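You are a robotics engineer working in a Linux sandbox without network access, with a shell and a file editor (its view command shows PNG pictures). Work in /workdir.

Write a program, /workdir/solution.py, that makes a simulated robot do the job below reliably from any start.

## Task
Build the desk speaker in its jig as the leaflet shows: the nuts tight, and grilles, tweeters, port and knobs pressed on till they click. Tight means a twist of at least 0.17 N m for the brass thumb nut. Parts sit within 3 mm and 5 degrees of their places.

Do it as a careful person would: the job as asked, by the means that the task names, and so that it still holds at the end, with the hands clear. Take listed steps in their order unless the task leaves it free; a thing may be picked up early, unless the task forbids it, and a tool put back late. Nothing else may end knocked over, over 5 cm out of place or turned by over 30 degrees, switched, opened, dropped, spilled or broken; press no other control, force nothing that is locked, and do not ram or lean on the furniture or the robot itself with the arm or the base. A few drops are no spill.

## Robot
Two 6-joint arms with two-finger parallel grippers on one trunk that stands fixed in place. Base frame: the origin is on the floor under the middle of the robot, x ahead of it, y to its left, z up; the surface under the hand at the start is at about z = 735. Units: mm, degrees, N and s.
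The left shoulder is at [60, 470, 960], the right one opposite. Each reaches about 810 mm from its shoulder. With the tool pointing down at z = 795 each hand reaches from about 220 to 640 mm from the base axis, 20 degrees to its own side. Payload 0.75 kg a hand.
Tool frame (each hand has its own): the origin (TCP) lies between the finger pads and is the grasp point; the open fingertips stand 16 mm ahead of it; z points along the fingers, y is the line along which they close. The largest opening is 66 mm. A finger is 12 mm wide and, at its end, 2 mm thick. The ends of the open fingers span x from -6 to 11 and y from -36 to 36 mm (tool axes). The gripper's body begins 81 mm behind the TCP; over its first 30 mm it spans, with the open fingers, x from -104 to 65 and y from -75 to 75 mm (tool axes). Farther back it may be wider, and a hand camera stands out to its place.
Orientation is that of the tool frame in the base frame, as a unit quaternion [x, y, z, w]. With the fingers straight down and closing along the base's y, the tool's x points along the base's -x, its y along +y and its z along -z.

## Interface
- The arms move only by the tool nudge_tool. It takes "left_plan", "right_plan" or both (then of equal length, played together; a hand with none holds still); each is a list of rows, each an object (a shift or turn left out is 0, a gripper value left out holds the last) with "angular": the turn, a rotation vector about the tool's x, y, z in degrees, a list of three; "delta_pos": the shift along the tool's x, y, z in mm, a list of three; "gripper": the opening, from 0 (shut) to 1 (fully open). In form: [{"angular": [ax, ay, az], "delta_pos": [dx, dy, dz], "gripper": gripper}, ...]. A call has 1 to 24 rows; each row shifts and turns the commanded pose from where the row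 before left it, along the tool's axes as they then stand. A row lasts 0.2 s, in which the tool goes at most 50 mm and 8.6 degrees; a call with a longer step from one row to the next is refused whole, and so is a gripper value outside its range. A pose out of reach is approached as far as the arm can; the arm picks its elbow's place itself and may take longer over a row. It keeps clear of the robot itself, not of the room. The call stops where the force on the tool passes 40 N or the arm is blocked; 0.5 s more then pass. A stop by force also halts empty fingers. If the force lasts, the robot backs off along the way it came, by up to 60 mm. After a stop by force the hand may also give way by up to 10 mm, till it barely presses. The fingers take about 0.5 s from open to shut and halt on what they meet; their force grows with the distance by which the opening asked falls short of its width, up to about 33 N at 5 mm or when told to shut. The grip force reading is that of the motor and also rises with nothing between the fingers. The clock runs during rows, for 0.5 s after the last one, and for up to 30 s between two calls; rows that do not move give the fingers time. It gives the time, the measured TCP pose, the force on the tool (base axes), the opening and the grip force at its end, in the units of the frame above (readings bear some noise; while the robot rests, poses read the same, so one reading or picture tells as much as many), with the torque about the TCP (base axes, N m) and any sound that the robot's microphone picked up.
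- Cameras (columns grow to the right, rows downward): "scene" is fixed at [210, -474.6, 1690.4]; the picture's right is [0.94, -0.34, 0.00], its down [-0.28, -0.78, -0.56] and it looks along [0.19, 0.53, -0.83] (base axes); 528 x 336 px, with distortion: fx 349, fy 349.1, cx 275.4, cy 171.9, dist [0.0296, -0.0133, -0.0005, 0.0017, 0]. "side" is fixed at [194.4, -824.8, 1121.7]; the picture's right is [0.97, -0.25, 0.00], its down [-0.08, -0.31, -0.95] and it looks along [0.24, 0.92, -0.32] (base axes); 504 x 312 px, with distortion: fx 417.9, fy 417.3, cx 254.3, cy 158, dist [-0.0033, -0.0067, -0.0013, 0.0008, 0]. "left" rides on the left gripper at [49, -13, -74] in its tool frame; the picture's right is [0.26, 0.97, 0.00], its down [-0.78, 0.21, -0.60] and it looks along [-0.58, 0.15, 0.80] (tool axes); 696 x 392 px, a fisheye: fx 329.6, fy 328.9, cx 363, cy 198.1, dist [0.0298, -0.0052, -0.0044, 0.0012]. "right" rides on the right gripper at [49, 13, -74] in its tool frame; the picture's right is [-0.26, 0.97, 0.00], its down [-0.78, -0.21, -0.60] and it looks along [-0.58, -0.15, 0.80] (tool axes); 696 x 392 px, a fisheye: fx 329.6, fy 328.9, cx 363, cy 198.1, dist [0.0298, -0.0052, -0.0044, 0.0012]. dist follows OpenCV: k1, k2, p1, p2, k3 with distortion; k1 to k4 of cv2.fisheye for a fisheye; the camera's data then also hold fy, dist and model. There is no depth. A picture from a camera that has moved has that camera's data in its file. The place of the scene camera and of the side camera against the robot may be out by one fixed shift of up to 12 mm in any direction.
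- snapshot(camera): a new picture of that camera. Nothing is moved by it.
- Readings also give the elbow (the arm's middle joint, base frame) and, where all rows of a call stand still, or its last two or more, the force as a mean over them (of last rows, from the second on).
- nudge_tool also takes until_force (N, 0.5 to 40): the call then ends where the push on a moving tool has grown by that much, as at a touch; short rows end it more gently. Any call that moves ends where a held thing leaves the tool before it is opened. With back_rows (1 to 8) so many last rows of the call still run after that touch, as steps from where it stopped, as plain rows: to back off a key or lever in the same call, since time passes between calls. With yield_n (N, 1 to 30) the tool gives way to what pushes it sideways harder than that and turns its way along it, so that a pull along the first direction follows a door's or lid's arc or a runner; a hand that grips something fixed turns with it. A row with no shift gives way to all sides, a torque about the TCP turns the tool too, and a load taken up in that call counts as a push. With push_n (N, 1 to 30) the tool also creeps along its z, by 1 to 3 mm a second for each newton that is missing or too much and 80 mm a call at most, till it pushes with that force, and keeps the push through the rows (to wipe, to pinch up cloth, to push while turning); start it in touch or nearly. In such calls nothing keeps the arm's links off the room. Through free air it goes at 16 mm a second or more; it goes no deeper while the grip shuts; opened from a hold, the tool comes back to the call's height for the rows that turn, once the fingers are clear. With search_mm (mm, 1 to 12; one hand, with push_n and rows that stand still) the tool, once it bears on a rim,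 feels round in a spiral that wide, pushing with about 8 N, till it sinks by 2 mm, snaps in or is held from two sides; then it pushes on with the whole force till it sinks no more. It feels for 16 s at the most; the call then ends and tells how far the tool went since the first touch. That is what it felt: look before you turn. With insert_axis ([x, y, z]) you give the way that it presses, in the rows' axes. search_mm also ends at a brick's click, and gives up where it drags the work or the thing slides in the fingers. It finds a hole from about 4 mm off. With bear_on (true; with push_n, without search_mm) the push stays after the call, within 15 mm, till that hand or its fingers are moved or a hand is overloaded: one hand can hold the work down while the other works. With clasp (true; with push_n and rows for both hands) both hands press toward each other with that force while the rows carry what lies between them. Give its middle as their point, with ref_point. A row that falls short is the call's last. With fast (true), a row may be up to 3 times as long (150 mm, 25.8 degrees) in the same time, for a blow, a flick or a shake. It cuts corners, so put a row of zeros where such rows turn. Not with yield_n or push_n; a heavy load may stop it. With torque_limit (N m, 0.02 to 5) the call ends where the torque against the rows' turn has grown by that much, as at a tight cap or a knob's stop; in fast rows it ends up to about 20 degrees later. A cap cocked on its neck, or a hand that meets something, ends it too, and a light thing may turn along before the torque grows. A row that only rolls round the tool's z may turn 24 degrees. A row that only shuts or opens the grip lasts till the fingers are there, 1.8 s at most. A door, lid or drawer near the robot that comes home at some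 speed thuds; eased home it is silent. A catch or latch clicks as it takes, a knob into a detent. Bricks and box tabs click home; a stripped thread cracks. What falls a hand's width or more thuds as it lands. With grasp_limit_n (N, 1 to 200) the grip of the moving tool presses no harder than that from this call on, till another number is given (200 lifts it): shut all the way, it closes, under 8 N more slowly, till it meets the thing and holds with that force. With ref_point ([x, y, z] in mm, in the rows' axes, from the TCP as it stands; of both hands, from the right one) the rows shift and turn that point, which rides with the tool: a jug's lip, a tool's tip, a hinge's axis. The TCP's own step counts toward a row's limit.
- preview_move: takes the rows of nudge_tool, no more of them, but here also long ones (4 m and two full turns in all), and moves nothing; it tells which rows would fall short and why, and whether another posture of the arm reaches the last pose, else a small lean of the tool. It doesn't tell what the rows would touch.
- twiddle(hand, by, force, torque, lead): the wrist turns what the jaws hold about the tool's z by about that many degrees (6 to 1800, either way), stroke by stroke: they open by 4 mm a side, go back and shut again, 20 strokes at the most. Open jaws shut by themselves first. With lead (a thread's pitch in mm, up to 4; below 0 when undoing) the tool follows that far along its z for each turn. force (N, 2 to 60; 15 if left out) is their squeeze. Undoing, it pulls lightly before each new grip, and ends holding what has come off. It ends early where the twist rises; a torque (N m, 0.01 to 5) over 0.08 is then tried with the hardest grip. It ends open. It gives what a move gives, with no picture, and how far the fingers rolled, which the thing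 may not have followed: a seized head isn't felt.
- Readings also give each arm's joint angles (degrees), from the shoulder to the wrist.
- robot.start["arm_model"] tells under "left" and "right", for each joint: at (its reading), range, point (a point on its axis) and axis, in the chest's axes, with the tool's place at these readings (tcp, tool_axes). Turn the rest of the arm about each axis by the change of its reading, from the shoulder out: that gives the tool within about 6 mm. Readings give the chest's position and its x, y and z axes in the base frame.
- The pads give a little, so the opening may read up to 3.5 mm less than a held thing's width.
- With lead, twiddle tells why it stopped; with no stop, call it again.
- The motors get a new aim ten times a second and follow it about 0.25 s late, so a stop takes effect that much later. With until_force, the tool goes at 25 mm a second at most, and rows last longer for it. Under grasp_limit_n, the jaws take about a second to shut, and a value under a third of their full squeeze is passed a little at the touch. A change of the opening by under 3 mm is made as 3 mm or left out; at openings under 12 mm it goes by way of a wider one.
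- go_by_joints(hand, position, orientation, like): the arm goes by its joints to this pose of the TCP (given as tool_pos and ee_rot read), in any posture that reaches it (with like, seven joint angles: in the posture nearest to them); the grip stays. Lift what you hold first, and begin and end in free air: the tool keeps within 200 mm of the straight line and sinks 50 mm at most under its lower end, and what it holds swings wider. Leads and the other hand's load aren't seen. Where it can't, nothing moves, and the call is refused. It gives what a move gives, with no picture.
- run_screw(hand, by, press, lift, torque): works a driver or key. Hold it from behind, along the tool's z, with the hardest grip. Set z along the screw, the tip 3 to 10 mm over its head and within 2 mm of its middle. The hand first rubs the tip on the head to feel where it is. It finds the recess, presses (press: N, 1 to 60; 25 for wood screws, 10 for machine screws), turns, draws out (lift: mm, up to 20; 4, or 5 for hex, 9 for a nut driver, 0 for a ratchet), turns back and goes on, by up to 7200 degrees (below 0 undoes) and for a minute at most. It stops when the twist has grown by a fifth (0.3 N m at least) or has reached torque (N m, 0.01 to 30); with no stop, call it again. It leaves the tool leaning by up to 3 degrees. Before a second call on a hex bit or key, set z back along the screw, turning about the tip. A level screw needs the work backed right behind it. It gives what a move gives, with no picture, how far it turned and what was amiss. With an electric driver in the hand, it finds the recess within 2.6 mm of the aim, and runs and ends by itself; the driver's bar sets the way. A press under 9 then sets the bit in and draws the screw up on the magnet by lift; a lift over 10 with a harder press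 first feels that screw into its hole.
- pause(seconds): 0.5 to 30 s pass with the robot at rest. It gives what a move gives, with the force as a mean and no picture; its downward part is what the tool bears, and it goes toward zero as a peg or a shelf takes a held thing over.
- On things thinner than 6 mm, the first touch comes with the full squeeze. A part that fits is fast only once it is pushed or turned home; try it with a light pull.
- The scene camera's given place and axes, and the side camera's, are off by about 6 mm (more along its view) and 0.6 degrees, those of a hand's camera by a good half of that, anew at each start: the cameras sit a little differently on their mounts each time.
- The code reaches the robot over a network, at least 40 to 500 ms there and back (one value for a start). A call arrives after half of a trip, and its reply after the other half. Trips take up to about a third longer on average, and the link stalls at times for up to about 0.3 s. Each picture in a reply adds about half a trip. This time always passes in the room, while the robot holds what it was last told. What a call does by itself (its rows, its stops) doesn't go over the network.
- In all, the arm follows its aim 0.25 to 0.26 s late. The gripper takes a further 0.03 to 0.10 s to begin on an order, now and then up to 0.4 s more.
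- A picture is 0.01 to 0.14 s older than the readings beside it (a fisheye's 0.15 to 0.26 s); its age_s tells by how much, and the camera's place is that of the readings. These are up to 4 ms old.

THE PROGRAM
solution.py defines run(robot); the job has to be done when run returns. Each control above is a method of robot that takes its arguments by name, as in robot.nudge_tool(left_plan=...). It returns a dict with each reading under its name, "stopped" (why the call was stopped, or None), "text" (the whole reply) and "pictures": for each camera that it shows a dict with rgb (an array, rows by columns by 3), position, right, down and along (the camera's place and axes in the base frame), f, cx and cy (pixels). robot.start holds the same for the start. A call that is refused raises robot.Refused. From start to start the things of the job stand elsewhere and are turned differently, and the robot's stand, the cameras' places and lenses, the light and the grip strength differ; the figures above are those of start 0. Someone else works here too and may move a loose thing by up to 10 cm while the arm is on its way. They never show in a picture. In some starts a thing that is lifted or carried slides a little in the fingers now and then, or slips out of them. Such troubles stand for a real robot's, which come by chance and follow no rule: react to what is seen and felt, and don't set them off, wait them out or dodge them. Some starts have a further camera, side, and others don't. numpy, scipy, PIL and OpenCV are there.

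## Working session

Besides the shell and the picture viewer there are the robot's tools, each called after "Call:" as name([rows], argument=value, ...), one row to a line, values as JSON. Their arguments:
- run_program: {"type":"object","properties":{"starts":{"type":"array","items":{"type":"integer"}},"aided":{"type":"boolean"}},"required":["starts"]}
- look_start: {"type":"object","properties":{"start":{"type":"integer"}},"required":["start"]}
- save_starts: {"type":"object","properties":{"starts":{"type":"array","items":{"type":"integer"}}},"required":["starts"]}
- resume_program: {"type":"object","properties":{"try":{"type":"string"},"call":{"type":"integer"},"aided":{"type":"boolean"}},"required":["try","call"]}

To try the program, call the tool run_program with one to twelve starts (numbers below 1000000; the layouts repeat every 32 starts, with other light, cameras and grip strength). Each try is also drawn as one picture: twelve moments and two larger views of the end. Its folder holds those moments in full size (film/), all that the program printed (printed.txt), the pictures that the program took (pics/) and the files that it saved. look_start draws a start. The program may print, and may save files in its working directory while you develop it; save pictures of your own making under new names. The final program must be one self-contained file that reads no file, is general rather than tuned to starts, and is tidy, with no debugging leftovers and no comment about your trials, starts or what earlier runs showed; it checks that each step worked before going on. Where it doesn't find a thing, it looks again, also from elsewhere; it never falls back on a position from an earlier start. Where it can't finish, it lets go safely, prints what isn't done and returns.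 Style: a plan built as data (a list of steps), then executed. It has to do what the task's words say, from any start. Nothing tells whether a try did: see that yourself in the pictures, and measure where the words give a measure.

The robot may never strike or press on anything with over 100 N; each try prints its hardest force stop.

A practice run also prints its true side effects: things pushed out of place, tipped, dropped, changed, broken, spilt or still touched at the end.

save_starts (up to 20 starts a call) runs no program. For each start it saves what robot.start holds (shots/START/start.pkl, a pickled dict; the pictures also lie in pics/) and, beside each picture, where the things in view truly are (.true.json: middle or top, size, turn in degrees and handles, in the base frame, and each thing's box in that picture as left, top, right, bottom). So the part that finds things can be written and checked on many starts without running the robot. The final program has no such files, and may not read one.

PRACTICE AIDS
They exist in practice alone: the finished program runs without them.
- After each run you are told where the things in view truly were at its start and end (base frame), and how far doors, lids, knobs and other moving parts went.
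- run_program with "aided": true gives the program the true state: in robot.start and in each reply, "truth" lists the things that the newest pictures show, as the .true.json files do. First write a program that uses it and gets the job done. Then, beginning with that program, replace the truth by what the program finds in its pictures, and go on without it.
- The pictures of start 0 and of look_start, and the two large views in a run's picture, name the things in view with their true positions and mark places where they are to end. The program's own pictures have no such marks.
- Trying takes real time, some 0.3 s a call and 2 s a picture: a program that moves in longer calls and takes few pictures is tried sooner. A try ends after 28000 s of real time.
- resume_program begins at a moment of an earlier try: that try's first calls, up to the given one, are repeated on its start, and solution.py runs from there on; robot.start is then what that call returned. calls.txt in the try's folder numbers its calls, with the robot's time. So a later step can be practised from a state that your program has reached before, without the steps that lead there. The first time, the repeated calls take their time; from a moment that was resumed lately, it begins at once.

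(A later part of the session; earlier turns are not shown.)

Call:
run_program(starts=[130,134,138,140,145,146,149,150,152,154,156,159], aided=true)

```text
start 130: the program ran to its end; ended at 2266 s after 1149 calls; force stops 0; side effects: none; picture: runs/023_start130/film.png
truly, at the start (base frame, mm): battery pack middle [338.0, 158.0, 744.0], turned 105.0 degrees; control amplifier middle [370.0, 28.0, 775.0], turned -17.0 degrees; ply divider middle [598.0, 335.0, 770.0], turned -90.0 degrees; damping pad middle [621.0, 547.0, 749.0], turned -29.0 degrees; ply divider middle [642.0, 335.0, 770.0], turned -90.0 degrees; damping pad middle [615.0, 444.0, 749.0], turned -81.0 degrees; front baffle middle [460.0, 408.0, 759.0], turned -90.0 degrees; full range driver middle [334.0, -217.0, 751.0], turned 80.0 degrees; full range driver middle [584.0, -315.0, 751.0], turned 88.0 degrees; brass thumb nut middle [646.0, 79.0, 741.0], turned 171.0 degrees; brass thumb nut middle [418.0, 156.0, 741.0], turned 8.0 degrees; brass thumb nut middle [469.0, -174.0, 741.0], turned 83.0 degrees; brass thumb nut middle [396.0, -267.0, 741.0], turned 4.0 degrees; driver grille middle [609.0, -122.0, 742.0], turned 170.0 degrees; driver grille middle [366.0, -338.0, 742.0], turned -122.0 degrees; small tweeter middle [470.0, -102.0, 747.0], turned -143.0 degrees
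truly, at the end (base frame, mm): battery pack middle [503.0, 80.0, 753.0], turned 90.0 degrees; control amplifier middle [560.0, 79.0, 784.0], turned -90.0 degrees; ply divider middle [529.0, 37.0, 774.0], turned 0.0 degrees; damping pad middle [529.0, 163.0, 758.0], turned -90.0 degrees; ply divider middle [529.0, 121.0, 774.0], turned 0.0 degrees; damping pad middle [532.0, -6.0, 758.0], turned 91.0 degrees; front baffle middle [530.0, 78.0, 809.0], turned -90.0 degrees; full range driver middle [512.0, 0.0, 807.0], turned 170.0 degrees; full range driver middle [512.0, 156.0, 807.0], turned 163.0 degrees; brass thumb nut middle [579.0, 199.0, 820.0], turned 104.0 degrees; brass thumb nut middle [479.0, 199.0, 820.0], turned -43.0 degrees; brass thumb nut middle [479.0, -41.0, 820.0], turned 176.0 degrees; brass thumb nut middle [579.0, -41.0, 820.0], turned -72.0 degrees; driver grille middle [512.0, 0.0, 822.0], turned 147.0 degrees; driver grille middle [512.0, 156.0, 822.0], turned -66.0 degrees; small tweeter middle [568.0, 0.0, 814.0], turned 128.0 degrees
robot 2266 s, real 3758 s, 1149 calls

start 134: the program ran to its end; ended at 1957 s after 1053 calls; force stops 2, the hardest at 43 N; side effects: none; picture: runs/023_start134/film.png
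truly, at the start (base frame, mm): battery pack middle [336.0, 148.0, 744.0], turned 89.0 degrees; control amplifier middle [394.0, 57.0, 775.0], turned 143.0 degrees; ply divider middle [598.0, 285.0, 770.0], turned -90.0 degrees; damping pad middle [590.0, 485.0, 749.0], turned -34.0 degrees; ply divider middle [642.0, 285.0, 770.0], turned -90.0 degrees; damping pad middle [631.0, 392.0, 749.0], turned -87.0 degrees; front baffle middle [460.0, 358.0, 759.0], turned -90.0 degrees; full range driver middle [324.0, -67.0, 751.0], turned 68.0 degrees; full range driver middle [406.0, -430.0, 751.0], turned 124.0 degrees; brass thumb nut middle [401.0, -250.0, 741.0], turned -57.0 degrees; brass thumb nut middle [397.0, 170.0, 741.0], turned -166.0 degrees; brass thumb nut middle [354.0, -288.0, 741.0], turned -81.0 degrees; brass thumb nut middle [587.0, -219.0, 741.0], turned 28.0 degrees; driver grille middle [509.0, -177.0, 742.0], turned 114.0 degrees; driver grille middle [608.0, -472.0, 742.0], turned -117.0 degrees; small tweeter middle [643.0, -65.0, 747.0], turned 64.0 degrees
truly, at the end (base frame, mm): battery pack middle [503.0, 29.0, 753.0], turned -90.0 degrees; control amplifier middle [560.0, 29.0, 784.0], turned -90.0 degrees; ply divider middle [529.0, -13.0, 774.0], turned 0.0 degrees; damping pad middle [529.0, -57.0, 758.0], turned 91.0 degrees; ply divider middle [529.0, 71.0, 774.0], turned 0.0 degrees; damping pad middle [531.0, 113.0, 758.0], turned -90.0 degrees; front baffle middle [530.0, 28.0, 809.0], turned -90.0 degrees; full range driver middle [511.0, 106.0, 807.0], turned 82.0 degrees; full range driver middle [512.0, -49.0, 807.0], turned 67.0 degrees; brass thumb nut middle [479.0, -91.0, 820.0], turned -10.0 degrees; brass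 thumb nut middle [479.0, 149.0, 820.0], turned 136.0 degrees; brass thumb nut middle [579.0, -91.0, 820.0], turned 16.0 degrees; brass thumb nut middle [579.0, 149.0, 820.0], turned 37.0 degrees; driver grille middle [512.0, 106.0, 822.0], turned 54.0 degrees; driver grille middle [512.0, -50.0, 822.0], turned -11.0 degrees; small tweeter middle [568.0, -50.0, 814.0], turned 45.0 degrees
robot 1957 s, real 3419 s, 1053 calls

start 138: the program ran to its end; ended at 1853 s after 954 calls; force stops 0; side effects: none; picture: runs/023_start138/film.png
truly, at the start (base frame, mm): battery pack middle [282.0, 215.0, 744.0], turned 180.0 degrees; control amplifier middle [363.0, 77.0, 775.0], turned -64.0 degrees; ply divider middle [548.0, 335.0, 770.0], turned -90.0 degrees; damping pad middle [565.0, 537.0, 749.0], turned 67.0 degrees; ply divider middle [592.0, 335.0, 770.0], turned -90.0 degrees; damping pad middle [571.0, 442.0, 749.0], turned -84.0 degrees; front baffle middle [410.0, 408.0, 759.0], turned -90.0 degrees; full range driver middle [435.0, -113.0, 751.0], turned 100.0 degrees; full range driver middle [453.0, -255.0, 751.0], turned -89.0 degrees; brass thumb nut middle [389.0, -246.0, 741.0], turned -3.0 degrees; brass thumb nut middle [288.0, -84.0, 741.0], turned -23.0 degrees; brass thumb nut middle [318.0, -151.0, 741.0], turned -160.0 degrees; brass thumb nut middle [281.0, -368.0, 741.0], turned 171.0 degrees; driver grille middle [545.0, -383.0, 742.0], turned -8.0 degrees; driver grille middle [432.0, -342.0, 742.0], turned -179.0 degrees; small tweeter middle [569.0, -242.0, 747.0], turned -80.0 degrees
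truly, at the end (base frame, mm): battery pack middle [455.0, 79.0, 753.0], turned 90.0 degrees; control amplifier middle [512.0, 79.0, 784.0], turned -90.0 degrees; ply divider middle [480.0, 37.0, 774.0], turned 0.0 degrees; damping pad middle [481.0, 163.0, 758.0], turned 91.0 degrees; ply divider middle [480.0, 121.0, 774.0], turned 0.0 degrees; damping pad middle [482.0, -6.0, 758.0], turned 90.0 degrees; front baffle middle [481.0, 78.0, 809.0], turned -90.0 degrees; full range driver middle [464.0, 156.0, 807.0], turned 100.0 degrees; full range driver middle [463.0, 1.0, 807.0], turned 2.0 degrees; brass thumb nut middle [430.0, -41.0, 820.0], turned 44.0 degrees; brass thumb nut middle [430.0, 199.0, 820.0], turned -18.0 degrees; brass thumb nut middle [530.0, 199.0, 820.0], turned 172.0 degrees; brass thumb nut middle [530.0, -41.0, 820.0], turned -50.0 degrees; driver grille middle [463.0, 156.0, 822.0], turned 54.0 degrees; driver grille middle [463.0, 0.0, 822.0], turned 107.0 degrees; small tweeter middle [519.0, 156.0, 814.0], turned 40.0 degrees
robot 1853 s, real 3222 s, 954 calls

start 140: the program ran to its end; ended at 2548 s after 1151 calls; force stops 0; side effects: none; picture: runs/023_start140/film.png
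truly, at the start (base frame, mm): battery pack middle [397.0, -185.0, 744.0], turned 24.0 degrees; control amplifier middle [299.0, 304.0, 775.0], turned 85.0 degrees; ply divider middle [548.0, 285.0, 770.0], turned -90.0 degrees; damping pad middle [581.0, 474.0, 749.0], turned 78.0 degrees; ply divider middle [592.0, 285.0, 770.0], turned -90.0 degrees; damping pad middle [580.0, 389.0, 749.0], turned -83.0 degrees; front baffle middle [410.0, 358.0, 759.0], turned -90.0 degrees; full range driver middle [547.0, -164.0, 751.0], turned 16.0 degrees; full range driver middle [449.0, -449.0, 751.0], turned 73.0 degrees; brass thumb nut middle [583.0, 114.0, 741.0], turned -122.0 degrees; brass thumb nut middle [290.0, -198.0, 741.0], turned -105.0 degrees; brass thumb nut middle [590.0, 56.0, 741.0], turned -76.0 degrees; brass thumb nut middle [544.0, -342.0, 741.0], turned -28.0 degrees; driver grille middle [316.0, -19.0, 742.0], turned -163.0 degrees; driver grille middle [526.0, -267.0, 742.0], turned 172.0 degrees; small tweeter middle [311.0, -308.0, 747.0], turned -104.0 degrees
truly, at the end (base frame, mm): battery pack middle [453.0, 30.0, 753.0], turned 90.0 degrees; control amplifier middle [510.0, 29.0, 784.0], turned -91.0 degrees; ply divider middle [479.0, -13.0, 774.0], turned 0.0 degrees; damping pad middle [479.0, 114.0, 758.0], turned 90.0 degrees; ply divider middle [479.0, 72.0, 774.0], turned 0.0 degrees; damping pad middle [479.0, -56.0, 758.0], turned 90.0 degrees; front baffle middle [480.0, 30.0, 809.0], turned -90.0 degrees; full range driver middle [461.0, 108.0, 807.0], turned 18.0 degrees; full range driver middle [462.0, -48.0, 807.0], turned 178.0 degrees; brass thumb nut middle [529.0, -91.0, 820.0], turned 39.0 degrees; brass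 thumb nut middle [429.0, -91.0, 820.0], turned -87.0 degrees; brass thumb nut middle [429.0, 149.0, 820.0], turned 36.0 degrees; brass thumb nut middle [529.0, 149.0, 820.0], turned -43.0 degrees; driver grille middle [462.0, 108.0, 822.0], turned -147.0 degrees; driver grille middle [462.0, -48.0, 822.0], turned -123.0 degrees; small tweeter middle [518.0, -48.0, 814.0], turned 16.0 degrees
robot 2548 s, real 3941 s, 1151 calls

start 145: the program ran to its end; ended at 2753 s after 1233 calls; force stops 0; side effects: none; picture: runs/023_start145/film.png
truly, at the start (base frame, mm): battery pack middle [400.0, -66.0, 744.0], turned -128.0 degrees; control amplifier middle [410.0, 107.0, 775.0], turned -109.0 degrees; ply divider middle [598.0, 285.0, 770.0], turned -90.0 degrees; damping pad middle [590.0, 490.0, 749.0], turned -97.0 degrees; ply divider middle [642.0, 285.0, 770.0], turned -90.0 degrees; damping pad middle [615.0, 393.0, 749.0], turned -98.0 degrees; front baffle middle [460.0, 358.0, 759.0], turned -90.0 degrees; full range driver middle [465.0, -294.0, 751.0], turned -9.0 degrees; full range driver middle [405.0, -454.0, 751.0], turned 156.0 degrees; brass thumb nut middle [535.0, 209.0, 741.0], turned 70.0 degrees; brass thumb nut middle [636.0, -310.0, 741.0], turned -134.0 degrees; brass thumb nut middle [584.0, -437.0, 741.0], turned 47.0 degrees; brass thumb nut middle [542.0, -375.0, 741.0], turned 153.0 degrees; driver grille middle [624.0, -226.0, 742.0], turned 30.0 degrees; driver grille middle [364.0, -283.0, 742.0], turned 95.0 degrees; small tweeter middle [658.0, -83.0, 747.0], turned 12.0 degrees
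truly, at the end (base frame, mm): battery pack middle [504.0, 30.0, 753.0], turned 90.0 degrees; control amplifier middle [562.0, 30.0, 784.0], turned -89.0 degrees; ply divider middle [530.0, -12.0, 774.0], turned 0.0 degrees; damping pad middle [531.0, 115.0, 758.0], turned -90.0 degrees; ply divider middle [530.0, 72.0, 774.0], turned 0.0 degrees; damping pad middle [531.0, -55.0, 758.0], turned 90.0 degrees; front baffle middle [531.0, 30.0, 809.0], turned -90.0 degrees; full range driver middle [513.0, 107.0, 807.0], turned 36.0 degrees; full range driver middle [513.0, -48.0, 807.0], turned -67.0 degrees; brass thumb nut middle [480.0, 150.0, 820.0], turned 83.0 degrees; brass thumb nut middle [581.0, -90.0, 820.0], turned -157.0 degrees; brass thumb nut middle [481.0, -90.0, 820.0], turned 129.0 degrees; brass thumb nut middle [580.0, 150.0, 820.0], turned 118.0 degrees; driver grille middle [513.0, -48.0, 822.0], turned 46.0 degrees; driver grille middle [513.0, 108.0, 822.0], turned 144.0 degrees; small tweeter middle [569.0, 108.0, 814.0], turned -30.0 degrees
, line 1181, in follow
    if not self.play(motion if opening is None else motion.grip(opening, wait=False)):
           ~~~~~~~~~^^^^^^^^^^^^^^^^^^^^^^^^^^^^^^^^^^^^^^^^^^^^^^^^^^^^^^^^^^^^^^^^^
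  File "solution.py", line 1154, in play
    self.call("nudge_tool", **options, **{
    ~~~~~~~~~^^^^^^^^^^^^^^^^^^^^^^^^^^^^^
        motion.side + "_plan": motion.rows[first:first + MOST_ROWS] for motion in motions})
        ^^^^^^^^^^^^^^^^^^^^^^^^^^^^^^^^^^^^^^^^^^^^^^^^^^^^^^^^^^^^^^^^^^^^^^^^^^^^^^^^^^^
  File "solution.py", line 1129, in call
    self.reply = getattr(self.robot, control)(**arguments)
                 ~~~~~~~~~~~~~~~~~~~~~~~~~~~~^^^^^^^^^^^^^
  File "solution.py", line 2815, in call
    if _STATE["time"] > _STATE.get("limit", 2750): raise RuntimeError("time limit")
                                                   ^^^^^^^^^^^^^^^^^^^^^^^^^^^^^^^^
RuntimeError: time limit

robot 2753 s, real 4252 s, 1234 calls

start 146: the program ran to its end; ended at 1839 s after 843 calls; force stops 0; side effects: none; picture: runs/023_start146/film.png
truly, at the start (base frame, mm): battery pack middle [299.0, 113.0, 744.0], turned 156.0 degrees; control amplifier middle [360.0, -70.0, 775.0], turned 92.0 degrees; ply divider middle [548.0, 235.0, 770.0], turned -90.0 degrees; damping pad middle [549.0, 451.0, 749.0], turned -117.0 degrees; ply divider middle [592.0, 235.0, 770.0], turned -90.0 degrees; damping pad middle [536.0, 362.0, 749.0], turned -85.0 degrees; front baffle middle [410.0, 308.0, 759.0], turned -90.0 degrees; full range driver middle [301.0, -267.0, 751.0], turned 174.0 degrees; full range driver middle [523.0, -368.0, 751.0], turned 120.0 degrees; brass thumb nut middle [374.0, -243.0, 741.0], turned -89.0 degrees; brass thumb nut middle [395.0, -342.0, 741.0], turned -175.0 degrees; brass thumb nut middle [377.0, -174.0, 741.0], turned -68.0 degrees; brass thumb nut middle [274.0, -60.0, 741.0], turned 149.0 degrees; driver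 grille middle [552.0, -225.0, 742.0], turned -120.0 degrees; driver grille middle [448.0, -252.0, 742.0], turned 97.0 degrees; small tweeter middle [285.0, 0.0, 747.0], turned 139.0 degrees
truly, at the end (base frame, mm): battery pack middle [454.0, -20.0, 753.0], turned -90.0 degrees; control amplifier middle [511.0, -20.0, 784.0], turned -90.0 degrees; ply divider middle [480.0, 22.0, 774.0], turned 0.0 degrees; damping pad middle [481.0, 66.0, 758.0], turned -91.0 degrees; ply divider middle [480.0, -62.0, 774.0], turned 0.0 degrees; damping pad middle [481.0, -103.0, 758.0], turned 89.0 degrees; front baffle middle [480.0, -20.0, 809.0], turned -90.0 degrees; full range driver middle [462.0, -98.0, 807.0], turned 173.0 degrees; full range driver middle [463.0, 58.0, 807.0], turned -120.0 degrees; brass thumb nut middle [530.0, 100.0, 820.0], turned -145.0 degrees; brass thumb nut middle [529.0, -140.0, 820.0], turned -103.0 degrees; brass thumb nut middle [429.0, -140.0, 820.0], turned -4.0 degrees; brass thumb nut middle [430.0, 100.0, 820.0], turned 152.0 degrees; driver grille middle [462.0, 58.0, 822.0], turned -150.0 degrees; driver grille middle [462.0, -98.0, 822.0], turned 114.0 degrees; small tweeter middle [518.0, 57.0, 814.0], turned -131.0 degrees
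robot 1838 s, real 3094 s, 843 calls

start 149: the program ran to its end; ended at 2219 s after 999 calls; force stops 0; side effects: none; picture: runs/023_start149/film.png
truly, at the start (base frame, mm): battery pack middle [292.0, 120.0, 744.0], turned -111.0 degrees; control amplifier middle [357.0, 29.0, 775.0], turned -101.0 degrees; ply divider middle [548.0, 185.0, 770.0], turned -90.0 degrees; damping pad middle [549.0, 398.0, 749.0], turned -92.0 degrees; ply divider middle [592.0, 185.0, 770.0], turned -90.0 degrees; damping pad middle [549.0, 319.0, 749.0], turned -107.0 degrees; front baffle middle [410.0, 258.0, 759.0], turned -90.0 degrees; full range driver middle [323.0, -436.0, 751.0], turned -110.0 degrees; full range driver middle [421.0, -389.0, 751.0], turned 6.0 degrees; brass thumb nut middle [308.0, -140.0, 741.0], turned 155.0 degrees; brass thumb nut middle [599.0, -56.0, 741.0], turned 18.0 degrees; brass thumb nut middle [369.0, -123.0, 741.0], turned 33.0 degrees; brass thumb nut middle [601.0, -250.0, 741.0], turned 158.0 degrees; driver grille middle [388.0, -534.0, 742.0], turned 81.0 degrees; driver grille middle [408.0, -271.0, 742.0], turned 126.0 degrees; small tweeter middle [611.0, -573.0, 747.0], turned -76.0 degrees
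truly, at the end (base frame, mm): control amplifier middle [511.0, -70.0, 784.0], turned -90.0 degrees; ply divider middle [480.0, -112.0, 774.0], turned 0.0 degrees; damping pad middle [481.0, 16.0, 758.0], turned -91.0 degrees; ply divider middle [480.0, -28.0, 774.0], turned 0.0 degrees; damping pad middle [480.0, -154.0, 758.0], turned 90.0 degrees; front baffle middle [480.0, -70.0, 809.0], turned -90.0 degrees; full range driver middle [462.0, -147.0, 807.0], turned -64.0 degrees; full range driver middle [462.0, 9.0, 807.0], turned -25.0 degrees; brass thumb nut middle [430.0, 50.0, 820.0], turned 171.0 degrees; brass thumb nut middle [430.0, -190.0, 820.0], turned -8.0 degrees; brass thumb nut middle [530.0, 50.0, 820.0], turned -55.0 degrees; brass thumb nut middle [530.0, -190.0, 820.0], turned 173.0 degrees; driver grille middle [462.0, -148.0, 822.0], turned 140.0 degrees; driver grille middle [462.0, 8.0, 822.0], turned 67.0 degrees; small tweeter middle [518.0, -148.0, 814.0], turned -16.0 degrees; small tweeter middle [518.0, 8.0, 814.0], turned 57.0 degrees
robot 2219 s, real 3655 s, 999 calls

start 150: the program ran to its end; ended at 1904 s after 986 calls; force stops 0; side effects: none; picture: runs/023_start150/film.png
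truly, at the start (base frame, mm): battery pack middle [336.0, 215.0, 744.0], turned -120.0 degrees; control amplifier middle [343.0, 59.0, 775.0], turned 154.0 degrees; ply divider middle [548.0, 335.0, 770.0], turned -90.0 degrees; damping pad middle [567.0, 546.0, 749.0], turned -131.0 degrees; ply divider middle [592.0, 335.0, 770.0], turned -90.0 degrees; damping pad middle [566.0, 458.0, 749.0], turned -89.0 degrees; front baffle middle [410.0, 408.0, 759.0], turned -90.0 degrees; full range driver middle [492.0, -116.0, 751.0], turned 101.0 degrees; full range driver middle [324.0, -383.0, 751.0], turned 81.0 degrees; brass thumb nut middle [591.0, 5.0, 741.0], turned 19.0 degrees; brass thumb nut middle [368.0, -94.0, 741.0], turned -172.0 degrees; brass thumb nut middle [268.0, 14.0, 741.0], turned -116.0 degrees; brass thumb nut middle [313.0, -125.0, 741.0], turned -102.0 degrees; driver grille middle [366.0, -211.0, 742.0], turned 77.0 degrees; driver grille middle [433.0, -303.0, 742.0], turned -144.0 degrees; small tweeter middle [582.0, -272.0, 747.0], turned -163.0 degrees
truly, at the end (base frame, mm): battery pack middle [452.0, 80.0, 753.0], turned -90.0 degrees; control amplifier middle [510.0, 79.0, 784.0], turned -89.0 degrees; ply divider middle [479.0, 37.0, 774.0], turned 0.0 degrees; damping pad middle [477.0, 165.0, 758.0], turned 90.0 degrees; ply divider middle [479.0, 121.0, 774.0], turned 0.0 degrees; damping pad middle [480.0, -6.0, 758.0], turned 90.0 degrees; front baffle middle [479.0, 79.0, 809.0], turned -90.0 degrees; full range driver middle [461.0, 156.0, 807.0], turned 100.0 degrees; full range driver middle [462.0, 0.0, 807.0], turned -9.0 degrees; brass thumb nut middle [529.0, 199.0, 820.0], turned 38.0 degrees; brass thumb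 nut middle [429.0, -41.0, 820.0], turned -127.0 degrees; brass thumb nut middle [429.0, 199.0, 820.0], turned -132.0 degrees; brass thumb nut middle [529.0, -41.0, 820.0], turned -9.0 degrees; driver grille middle [461.0, 157.0, 822.0], turned 107.0 degrees; driver grille middle [462.0, 1.0, 822.0], turned 144.0 degrees; small tweeter middle [517.0, 157.0, 814.0], turned -58.0 degrees
robot 1904 s, real 3434 s, 986 calls

start 152: the program ran to its end; ended at 2182 s after 1109 calls; force stops 0; side effects: none; picture: runs/023_start152/film.png
truly, at the start (base frame, mm): battery pack middle [327.0, 392.0, 744.0], turned -70.0 degrees; control amplifier middle [401.0, 128.0, 775.0], turned 153.0 degrees; ply divider middle [598.0, 385.0, 770.0], turned -90.0 degrees; damping pad middle [591.0, 583.0, 749.0], turned -120.0 degrees; ply divider middle [642.0, 385.0, 770.0], turned -90.0 degrees; damping pad middle [601.0, 501.0, 749.0], turned -87.0 degrees; front baffle middle [460.0, 458.0, 759.0], turned -90.0 degrees; full range driver middle [388.0, -212.0, 751.0], turned -75.0 degrees; full range driver middle [549.0, -110.0, 751.0], turned 79.0 degrees; brass thumb nut middle [350.0, 298.0, 741.0], turned 73.0 degrees; brass thumb nut middle [367.0, -140.0, 741.0], turned 74.0 degrees; brass thumb nut middle [646.0, 74.0, 741.0], turned -82.0 degrees; brass thumb nut middle [479.0, -53.0, 741.0], turned -30.0 degrees; driver grille middle [632.0, -78.0, 742.0], turned 103.0 degrees; driver grille middle [484.0, -222.0, 742.0], turned -151.0 degrees; small tweeter middle [404.0, 10.0, 747.0], turned 42.0 degrees
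truly, at the end (base frame, mm): battery pack middle [503.0, 129.0, 753.0], turned 90.0 degrees; control amplifier middle [560.0, 130.0, 784.0], turned -89.0 degrees; ply divider middle [529.0, 87.0, 774.0], turned 0.0 degrees; damping pad middle [531.0, 47.0, 758.0], turned -89.0 degrees; ply divider middle [529.0, 171.0, 774.0], turned 0.0 degrees; damping pad middle [530.0, 214.0, 758.0], turned -90.0 degrees; front baffle middle [530.0, 130.0, 809.0], turned -90.0 degrees; full range driver middle [512.0, 207.0, 807.0], turned -33.0 degrees; full range driver middle [512.0, 52.0, 807.0], turned 140.0 degrees; brass thumb nut middle [479.0, 250.0, 820.0], turned 31.0 degrees; brass thumb nut middle [579.0, 10.0, 820.0], turned 111.0 degrees; brass thumb nut middle [579.0, 250.0, 820.0], turned -144.0 degrees; brass thumb nut middle [479.0, 10.0, 820.0], turned -75.0 degrees; driver grille middle [512.0, 52.0, 822.0], turned 135.0 degrees; driver grille middle [512.0, 208.0, 822.0], turned -108.0 degrees; small tweeter middle [568.0, 208.0, 814.0], turned 87.0 degrees
robot 2182 s, real 3807 s, 1109 calls

start 154: the program ran to its end; ended at 2140 s after 1132 calls; force stops 0; side effects: none; picture: runs/023_start154/film.png
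truly, at the start (base frame, mm): battery pack middle [345.0, 317.0, 744.0], turned -41.0 degrees; control amplifier middle [375.0, -12.0, 775.0], turned -119.0 degrees; ply divider middle [598.0, 285.0, 770.0], turned -90.0 degrees; damping pad middle [638.0, 481.0, 749.0], turned -90.0 degrees; ply divider middle [642.0, 285.0, 770.0], turned -90.0 degrees; damping pad middle [587.0, 416.0, 749.0], turned -88.0 degrees; front baffle middle [460.0, 358.0, 759.0], turned -90.0 degrees; full range driver middle [649.0, 84.0, 751.0], turned 107.0 degrees; full range driver middle [411.0, -268.0, 751.0], turned -128.0 degrees; brass thumb nut middle [649.0, -196.0, 741.0], turned 35.0 degrees; brass thumb nut middle [348.0, 139.0, 741.0], turned 45.0 degrees; brass thumb nut middle [388.0, -156.0, 741.0], turned -122.0 degrees; brass thumb nut middle [507.0, -203.0, 741.0], turned -68.0 degrees; driver grille middle [432.0, -402.0, 742.0], turned 177.0 degrees; driver grille middle [600.0, -343.0, 742.0], turned 127.0 degrees; small tweeter middle [650.0, -80.0, 747.0], turned 170.0 degrees
truly, at the end (base frame, mm): battery pack middle [503.0, 30.0, 753.0], turned -90.0 degrees; control amplifier middle [560.0, 29.0, 784.0], turned -90.0 degrees; ply divider middle [529.0, -13.0, 774.0], turned 0.0 degrees; damping pad middle [530.0, 115.0, 758.0], turned -90.0 degrees; ply divider middle [529.0, 71.0, 774.0], turned 0.0 degrees; damping pad middle [529.0, -55.0, 758.0], turned 90.0 degrees; front baffle middle [529.0, 29.0, 809.0], turned -90.0 degrees; full range driver middle [511.0, 107.0, 807.0], turned 91.0 degrees; full range driver middle [511.0, -49.0, 807.0], turned 156.0 degrees; brass thumb nut middle [580.0, -91.0, 820.0], turned 15.0 degrees; brass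 thumb nut middle [479.0, 149.0, 820.0], turned 3.0 degrees; brass thumb nut middle [480.0, -91.0, 820.0], turned -93.0 degrees; brass thumb nut middle [579.0, 149.0, 820.0], turned -51.0 degrees; driver grille middle [511.0, -49.0, 822.0], turned 97.0 degrees; driver grille middle [511.0, 107.0, 822.0], turned -160.0 degrees; small tweeter middle [567.0, -49.0, 814.0], turned 163.0 degrees
robot 2140 s, real 3731 s, 1132 calls

start 156: the program ran to its end; ended at 1967 s after 1086 calls; force stops 1, the hardest at 40 N; side effects: none; picture: runs/023_start156/film.png
truly, at the start (base frame, mm): battery pack middle [352.0, 359.0, 744.0], turned -80.0 degrees; control amplifier middle [402.0, 59.0, 775.0], turned -119.0 degrees; ply divider middle [598.0, 285.0, 770.0], turned -90.0 degrees; damping pad middle [592.0, 503.0, 749.0], turned -97.0 degrees; ply divider middle [642.0, 285.0, 770.0], turned -90.0 degrees; damping pad middle [611.0, 420.0, 749.0], turned 109.0 degrees; front baffle middle [460.0, 358.0, 759.0], turned -90.0 degrees; full range driver middle [590.0, -195.0, 751.0], turned 31.0 degrees; full range driver middle [323.0, -255.0, 751.0], turned 9.0 degrees; brass thumb nut middle [324.0, 192.0, 741.0], turned 92.0 degrees; brass thumb nut middle [494.0, -270.0, 741.0], turned -161.0 degrees; brass thumb nut middle [338.0, 19.0, 741.0], turned -65.0 degrees; brass thumb nut middle [656.0, -120.0, 741.0], turned 51.0 degrees; driver grille middle [534.0, -335.0, 742.0], turned -178.0 degrees; driver grille middle [529.0, -421.0, 742.0], turned 11.0 degrees; small tweeter middle [408.0, -105.0, 747.0], turned -162.0 degrees
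truly, at the end (base frame, mm): battery pack middle [503.0, 30.0, 753.0], turned 90.0 degrees; control amplifier middle [560.0, 29.0, 784.0], turned -90.0 degrees; ply divider middle [529.0, -13.0, 774.0], turned 0.0 degrees; damping pad middle [529.0, 113.0, 758.0], turned -90.0 degrees; ply divider middle [529.0, 71.0, 774.0], turned 0.0 degrees; damping pad middle [531.0, -55.0, 758.0], turned -91.0 degrees; front baffle middle [529.0, 29.0, 809.0], turned -90.0 degrees; full range driver middle [511.0, 107.0, 807.0], turned 51.0 degrees; full range driver middle [511.0, -49.0, 807.0], turned 114.0 degrees; brass thumb nut middle [579.0, 149.0, 820.0], turned -96.0 degrees; brass thumb nut middle [479.0, -91.0, 820.0], turned -132.0 degrees; brass thumb nut middle [479.0, 149.0, 820.0], turned -85.0 degrees; brass thumb nut middle [579.0, -91.0, 820.0], turned 31.0 degrees; driver grille middle [511.0, 107.0, 822.0], turned -120.0 degrees; driver grille middle [511.0, -49.0, 821.0], turned 129.0 degrees; small tweeter middle [567.0, 107.0, 814.0], turned -86.0 degrees
robot 1967 s, real 3498 s, 1086 calls

start 159: the program ran to its end; ended at 2045 s after 1092 calls; force stops 0; side effects: none; picture: runs/023_start159/film.png
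truly, at the start (base frame, mm): battery pack middle [311.0, 261.0, 744.0], turned 136.0 degrees; control amplifier middle [350.0, 152.0, 775.0], turned -173.0 degrees; ply divider middle [548.0, 385.0, 770.0], turned -90.0 degrees; damping pad middle [569.0, 586.0, 749.0], turned -132.0 degrees; ply divider middle [592.0, 385.0, 770.0], turned -90.0 degrees; damping pad middle [546.0, 487.0, 749.0], turned -85.0 degrees; front baffle middle [410.0, 458.0, 759.0], turned -90.0 degrees; full range driver middle [488.0, -100.0, 751.0], turned -111.0 degrees; full range driver middle [354.0, -11.0, 751.0], turned -77.0 degrees; brass thumb nut middle [403.0, -78.0, 741.0], turned -153.0 degrees; brass thumb nut middle [313.0, 53.0, 741.0], turned 139.0 degrees; brass thumb nut middle [261.0, 27.0, 741.0], turned -149.0 degrees; brass thumb nut middle [476.0, -324.0, 741.0], turned -95.0 degrees; driver grille middle [577.0, -82.0, 742.0], turned -79.0 degrees; driver grille middle [589.0, -180.0, 742.0], turned 174.0 degrees; small tweeter middle [319.0, -342.0, 747.0], turned -63.0 degrees
truly, at the end (base frame, mm): battery pack middle [453.0, 129.0, 753.0], turned 90.0 degrees; control amplifier middle [510.0, 129.0, 784.0], turned -89.0 degrees; ply divider middle [479.0, 87.0, 774.0], turned 0.0 degrees; damping pad middle [478.0, 212.0, 758.0], turned -90.0 degrees; ply divider middle [479.0, 171.0, 774.0], turned 0.0 degrees; damping pad middle [479.0, 43.0, 758.0], turned -89.0 degrees; front baffle middle [480.0, 128.0, 809.0], turned -90.0 degrees; full range driver middle [462.0, 50.0, 807.0], turned -140.0 degrees; full range driver middle [462.0, 206.0, 807.0], turned -92.0 degrees; brass thumb nut middle [429.0, 9.0, 820.0], turned -112.0 degrees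; brass thumb nut middle [429.0, 249.0, 820.0], turned 130.0 degrees; brass thumb nut middle [529.0, 249.0, 820.0], turned 142.0 degrees; brass thumb nut middle [529.0, 9.0, 820.0], turned -159.0 degrees; driver grille middle [462.0, 50.0, 822.0], turned -79.0 degrees; driver grille middle [462.0, 206.0, 822.0], turned -139.0 degrees; small tweeter middle [518.0, 50.0, 814.0], turned -153.0 degrees
robot 2045 s, real 3599 s, 1092 calls
```

```bash
cd /workdir; for s in 130 134 138 140 145 146 149 150 152 154 156 159; do echo "== $s"; grep -E "^[0-9]+ [0-9]+s (LOST|TROUBLE|FAILED|SWEEP|REFUSED)" runs/023_start$s/trace.txt | cut -c1-110 | tr '\n' ';'; echo; done
```

```text
== 130
18 31s SWEEP 1 180.00 [117.9 -50.1] 186.00 [('nut', [646.0, 260.0])];27 82s LOST amplifier it slipped out of the fingers;100 226s LOST battery it slipped out of the fingers;248 511s LOST pad the fingers did not get hold of it;
== 134
18 29s SWEEP -1 -90.00 [120.4 -50.0] 105.00 [('tweeter', [643.0, -167.0])];357 642s LOST nut it is not where it was;979 1839s TROUBLE tweeter it does not click;
== 138
18 30s SWEEP 1 180.00 [131.8 -54.3] 210.00 [('knob', [611.0, 273.0])];
== 140
18 36s SWEEP 1 180.00 [114.2 -24.2] 138.00 [('nut', [596.0, 178.0]), ('nut', [588.0, 201.0])];60 154s TROUBLE amplifier it does not get down behind the cabinet;128 302s LOST battery it slipped out of the fingers;875 1983s LOST driver it slipped out of the fingers;1059 2363s TROUBLE tweeter it has tipped between the fingers;
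== 145
18 33s SWEEP -1 -90.00 [125.6 -64.2] 90.00 [('tweeter', [661.0, -161.0])];534 1123s LOST nut it slipped out of the fingers;550 1153s LOST nut it slipped out of the fingers;985 2030s LOST tweeter it slipped out of the fingers;1118 2372s LOST tweeter it is not where it was;1200 2634s LOST tweeter it is out of reach;
== 146
26 84s LOST battery the fingers did not get hold of it;
== 149
18 36s SWEEP -1 0.00 [119.8 64.5] 216.00 [('nut', [600.0, -265.0]), ('nut', [603.0, -290.0])];
== 150
18 30s SWEEP 1 180.00 [114.2 -125.1] 261.00 [('nut', [590.0, 255.0])];225 448s LOST pad the fingers did not get hold of it;
== 152
18 30s SWEEP 1 180.00 [117.3 -105.8] 243.00 [('nut', [650.0, 304.0])];
== 154
18 30s SWEEP -1 -90.00 [120.4 -61.6] 93.00 [('tweeter', [647.0, -165.0])];58 135s SWEEP 1 90.00 [120.4 -4.09] 120.00 [('driver', [649.0, 192.0])];
== 156
819 1508s LOST driver it is not where it was;
== 159
446 843s TROUBLE nut it does not get on its stud;
```

```bash
cd /workdir/tmp; cat n6.py | head -30; python3 n6.py 023 | tail -55 | cut -c1-150
```

```text
"""vision error at the last line up"""
import pickle,numpy as np,sys,re,glob,os
from scipy.spatial.transform import Rotation
np.set_printoptions(suppress=True,precision=1,linewidth=200)
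def nums(s): return np.array([float(x) for x in re.findall(r'-?\d+\.?\d*',s)])
def errors(run):
  rows=[]
  for r in sorted(os.path.basename(d) for d in glob.glob(f'/workdir/runs/{run}_start*') if os.path.isdir(d)):
    L=[e for e in pickle.load(open(f'/workdir/runs/{r}/log.pkl','rb')) if 'name' in e]
    tr={}
    for l in open(f'/workdir/runs/{r}/trace.txt'):
        w=l.split()
        if w and w[0].isdigit(): tr.setdefault(int(w[0]),[]).append(w[2:])
    legs=[(n,t) for n in sorted(tr) for t in tr[n] if t[0]=='LEG']
    def get(n,name): return [np.array(t['centre']+[t['yaw'],t['tilt']]) for t in L[n-1].get('reply',{}).get('truth',[]) if name in t['name']]
    for (n,t),(m,_) in zip(legs,legs[1:]+[(len(L),0)]):
        if t[1]!='nut' or t[3]!='screw_on': continue
        side=t[4]; seat=nums(' '.join(t[7:]))[4:6]
        later=[p[:2]-get(k,'baffle')[0][:2] for k in range(n,len(L)) for p in get(k,'nut') if np.linalg.norm(p[:2]-seat)<8 and 820<=p[2]<=826 and p[4]==0 and get(k,'baffle')][:150]
        if len(later)<8: continue
        for k in range(n+1,m):
            lu=[q for q in tr.get(k,[]) if q[0]=='line']
            if not lu: continue
            miss=nums(' '.join(lu[0]))
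            if miss[2]<-8: continue
            N=[p for p in get(k-1,'nut') if np.linalg.norm(p[:2]-seat)<12]; B=[get(j,'baffle')[0][:2] for j in range(k-4,k+1) if get(j,'baffle')]
            if not N or not B: continue
            S=np.mean(later,0)+np.mean(B,0)
            R=Rotation.from_quat(L[k-2]['reply'][side+'_ee_rot']).as_matrix(); y=R[:2,1]/np.linalg.norm(R[:2,1]); x=np.array([-y[1],y[0]]); x*=np.sign(x@R[:2,0])
            e=N[0][:2]-S+miss[:2]; dh=N[0][2]-820-(14.3-miss[2]); host=nums(' '.join([q for q in tr[k] if q[0]=='host'][0]))
023 -20 8 27 mean [ 0.1 -0.2  0.6] sd [0.8 0.8 0.6] corr with host x,z -0.27 -0.32
023 12 50 28 mean [ 0.4 -0.2  0.2] sd [0.7 0.9 0.5] corr with host x,z -0.06 0.04
   130 556 right 16 [  1.4  -1.8  -0.8 289.    1.9  -0.2   0. ]
   138 564 right 28 [  2.2   0.5   0.4 237.    0.5  -0.2   1. ]
   145 454 left 20 [ -0.8   2.1   0.  296.    0.9   0.5   0. ]
```

```bash
cd /workdir/tmp; cat > p1.py <<'EOF'
"""pad offsets from their seats (mean over phases), and what the program saw last"""
import pickle,numpy as np,sys,re,glob
np.set_printoptions(suppress=True,precision=1,linewidth=220)
def nums(s): return np.array([float(x) for x in re.findall(r'-?\d+\.?\d*',s)])
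for d in sorted(glob.glob(f'/workdir/runs/{sys.argv[1]}_start*/')):
    L=[e for e in pickle.load(open(d+'log.pkl','rb')) if 'name' in e]
    tr=[l.split() for l in open(d+'trace.txt')]; tr=[w for w in tr if w and w[0].isdigit()]
    legs=[(int(w[0]),w[3],w[5]) for w in tr if w[2]=='LEG']
    def rel(j):
        T=L[j-1].get('reply',{}).get('truth',[]); D=[t['centre'] for t in T if 'divider' in t['name']]; P=[t['centre'] for t in T if 'pad' in t['name']]
        if len(D)<2: return None
        c=np.mean(D,0)[:2]; out=np.full(4,np.nan)
        for p in P:
            r=np.array(p[:2])-c
            if abs(r[0])<15 and abs(abs(r[1])-84.5)<15 and p[2]<760: out[2*int(r[1]>0):][:2]=r-(0,np.sign(r[1])*84.5)
        return out
    b=[n for n,k,f in legs if k=='baffle' and f=='lay_in'][-1]; nuts=[n for n,k,f in legs if k=='nut' and n>b]; dr=[n for n,k,f in legs if k=='driver' and n>b][0]
    pulls=[int(w[0]) for w in tr if w[2]=='pulled']
    marks=[b-2,b+8,nuts[0]]+pulls+[dr,len(L)]
    out=[]
    for a,z in zip(marks,marks[1:]):
        R=[r for r in map(rel,range(a,z)) if r is not None]
        if R: out.append(np.nanmean(R,0))
    last=None; s=''
    for o in out:
        s+=' '+(str(o) if last is None or np.nanmax(np.abs(o-last))>.7 else '='); last=o if last is None or np.nanmax(np.abs(o-last))>.7 else last
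    seen=[];cur=None
    for w in tr:
        if w[2]=='LEG' and w[3]=='pad' and w[5]=='bed_down': seen.append([w[7]])
        if w[2]=='seated' and w[3]=='pad' and seen: seen[-1].append(nums(' '.join(w[7:]))[:2].round(1).tolist())
    print(d[-4:-1],s,'END',out[-1],'\n     seen',str(seen).replace("'",''))
EOF
python3 -W ignore p1.py 023
```

```text
130  [ 1.5  0.5 -1.5 -0.5] = [ 2.5  0.5 -1.5 -0.5] [ 1.5  0.8 -1.5 -0.9] [ 2.   0.8 -1.  -0. ] [ 3.4  0.4 -0.7 -0.5] [ 3.5 -0.4 -0.5 -0.5] = END [ 3.5 -0.5 -0.3 -0.7] 
     seen [[28], [28, [1.7, -0.0]], [0, [-0.7, -0.3]]]
134  [ 0.5 -1.   0.5 -1. ] = [-1.  -0.5  1.  -0.5] [-0.6 -1.4  0.4 -1.3] [-0.8 -1.5  1.6 -1.4] [-0.9 -1.1  1.9 -0.5] [ 0.  -1.6  1.8 -0.6] = END [ 0.4 -1.8  1.7 -0.9] 
     seen [[8, [-1.6, -0.7], [-0.3, -1.5], [3.2, 0.6], [-1.0, -1.3]], [0, [0.5, -0.4]]]
138  [1.5 0.  0.5 0. ] = = = = = = = = END [ 1.4 -0.5  0.4 -0.5] 
     seen [[8, [-1.6, -0.1], [0.7, -2.1], [-1.5, -0.3], [0.9, -0.4]], [0, [0.3, 0.2]]]
140  [ 1.  -0.5  1.  -0.5] = = = = = [ 0.  -0.5  1.   0.5] = END [ 0.  -0.8  0.8  0.2] 
     seen [[0, [-0.3, -0.2]], [0, [-1.5, -0.1], [0.1, 0.4]]]
145  [ 1.  -0.5  1.  -0.5] = = = [ 1.2 -0.5  1.   0.5] = = = END [ 0.8 -0.5  0.8  0.8] 
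     seen [[8, [-2.5, -1.4], [-1.0, -1.9], [0.8, -1.4], [0.3, -0.6]], [0, [0.2, 0.2]]]
146  [ 1.   0.5  0.  -0.5] = = [0.7 1.5 0.7 1.5] = = [0.3 2.5 1.  2.5] [0.7 1.8 1.2 1.8] END [0.7 1.8 1.2 1.8] 
     seen [[8, [0.1, 0.6]], [0, [-0.6, 0.3]]]
149  [0.  0.5 0.  1.5] = [0.  0.5 1.  1.5] [1.  0.4 0.9 1.4] [0.5 0.5 1.7 1.5] [-0.3  0.5  1.7  1.6] [-0.1  0.5  1.3  2.3] = END [-0.1  0.5  1.2  1.8] 
     seen [[0, [-0.3, -0.1]], [8, [-0.8, 1.0], [1.8, 1.2], [0.2, 1.2]]]
150  [ 1.  -1.5 -2.   0.5] = = [ 0.7 -0.5 -1.4  1.5] [ 1.3 -1.  -2.2  1. ] = = = END [ 1.  -0.5 -1.9  1.5] 
     seen [[8, [0.2, -0.9]], [0], [0, [-0.1, 1.5], [0.5, 0.8]]]
152  [1.  2.5 0.  0.5] = = [ 1.7  2.3 -0.2 -0.1] = [1.9 2.4 0.5 0.4] = = END [1.9 2.5 0.4 0.5] 
     seen [[24, [1.6, 2.1], [1.6, 2.1]], [0, [-0.3, 0.5]]]
154  [-0.5 -0.5 -0.5  0.5] = = = = = [-0.2  0.5  0.7  1.5] = END [-0.   0.5  0.6  1.5] 
     seen [[8, [-1.3, -0.5], [2.6, 0.3], [-0.6, -0.4]], [8, [-1.5, 0.8], [-0.9, 0.9]]]
156  [ 1.   0.5  1.  -0.5] = = = = = = [ 1.8  0.5  0.2 -0.5] END [ 1.8  0.5  0.2 -0.5] 
     seen [[8, [-0.2, -2.0], [0.2, 0.0]], [0, [2.8, -1.1], [0.3, 0.2]]]
159  [ 0.5  0.5 -0.5 -0.5] = [ 0.5  0.  -1.5 -1. ] = [ 0.7 -0.5 -0.1 -0.6] = = = = [ 0.3 -1.5 -1.  -1.5] = END [-0.3 -1.5 -1.2 -1.5] 
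     seen [[8, [-1.9, 0.8], [-0.3, -2.1], [-0.0, -0.3]], [0, [-1.0, -0.4]]]
```

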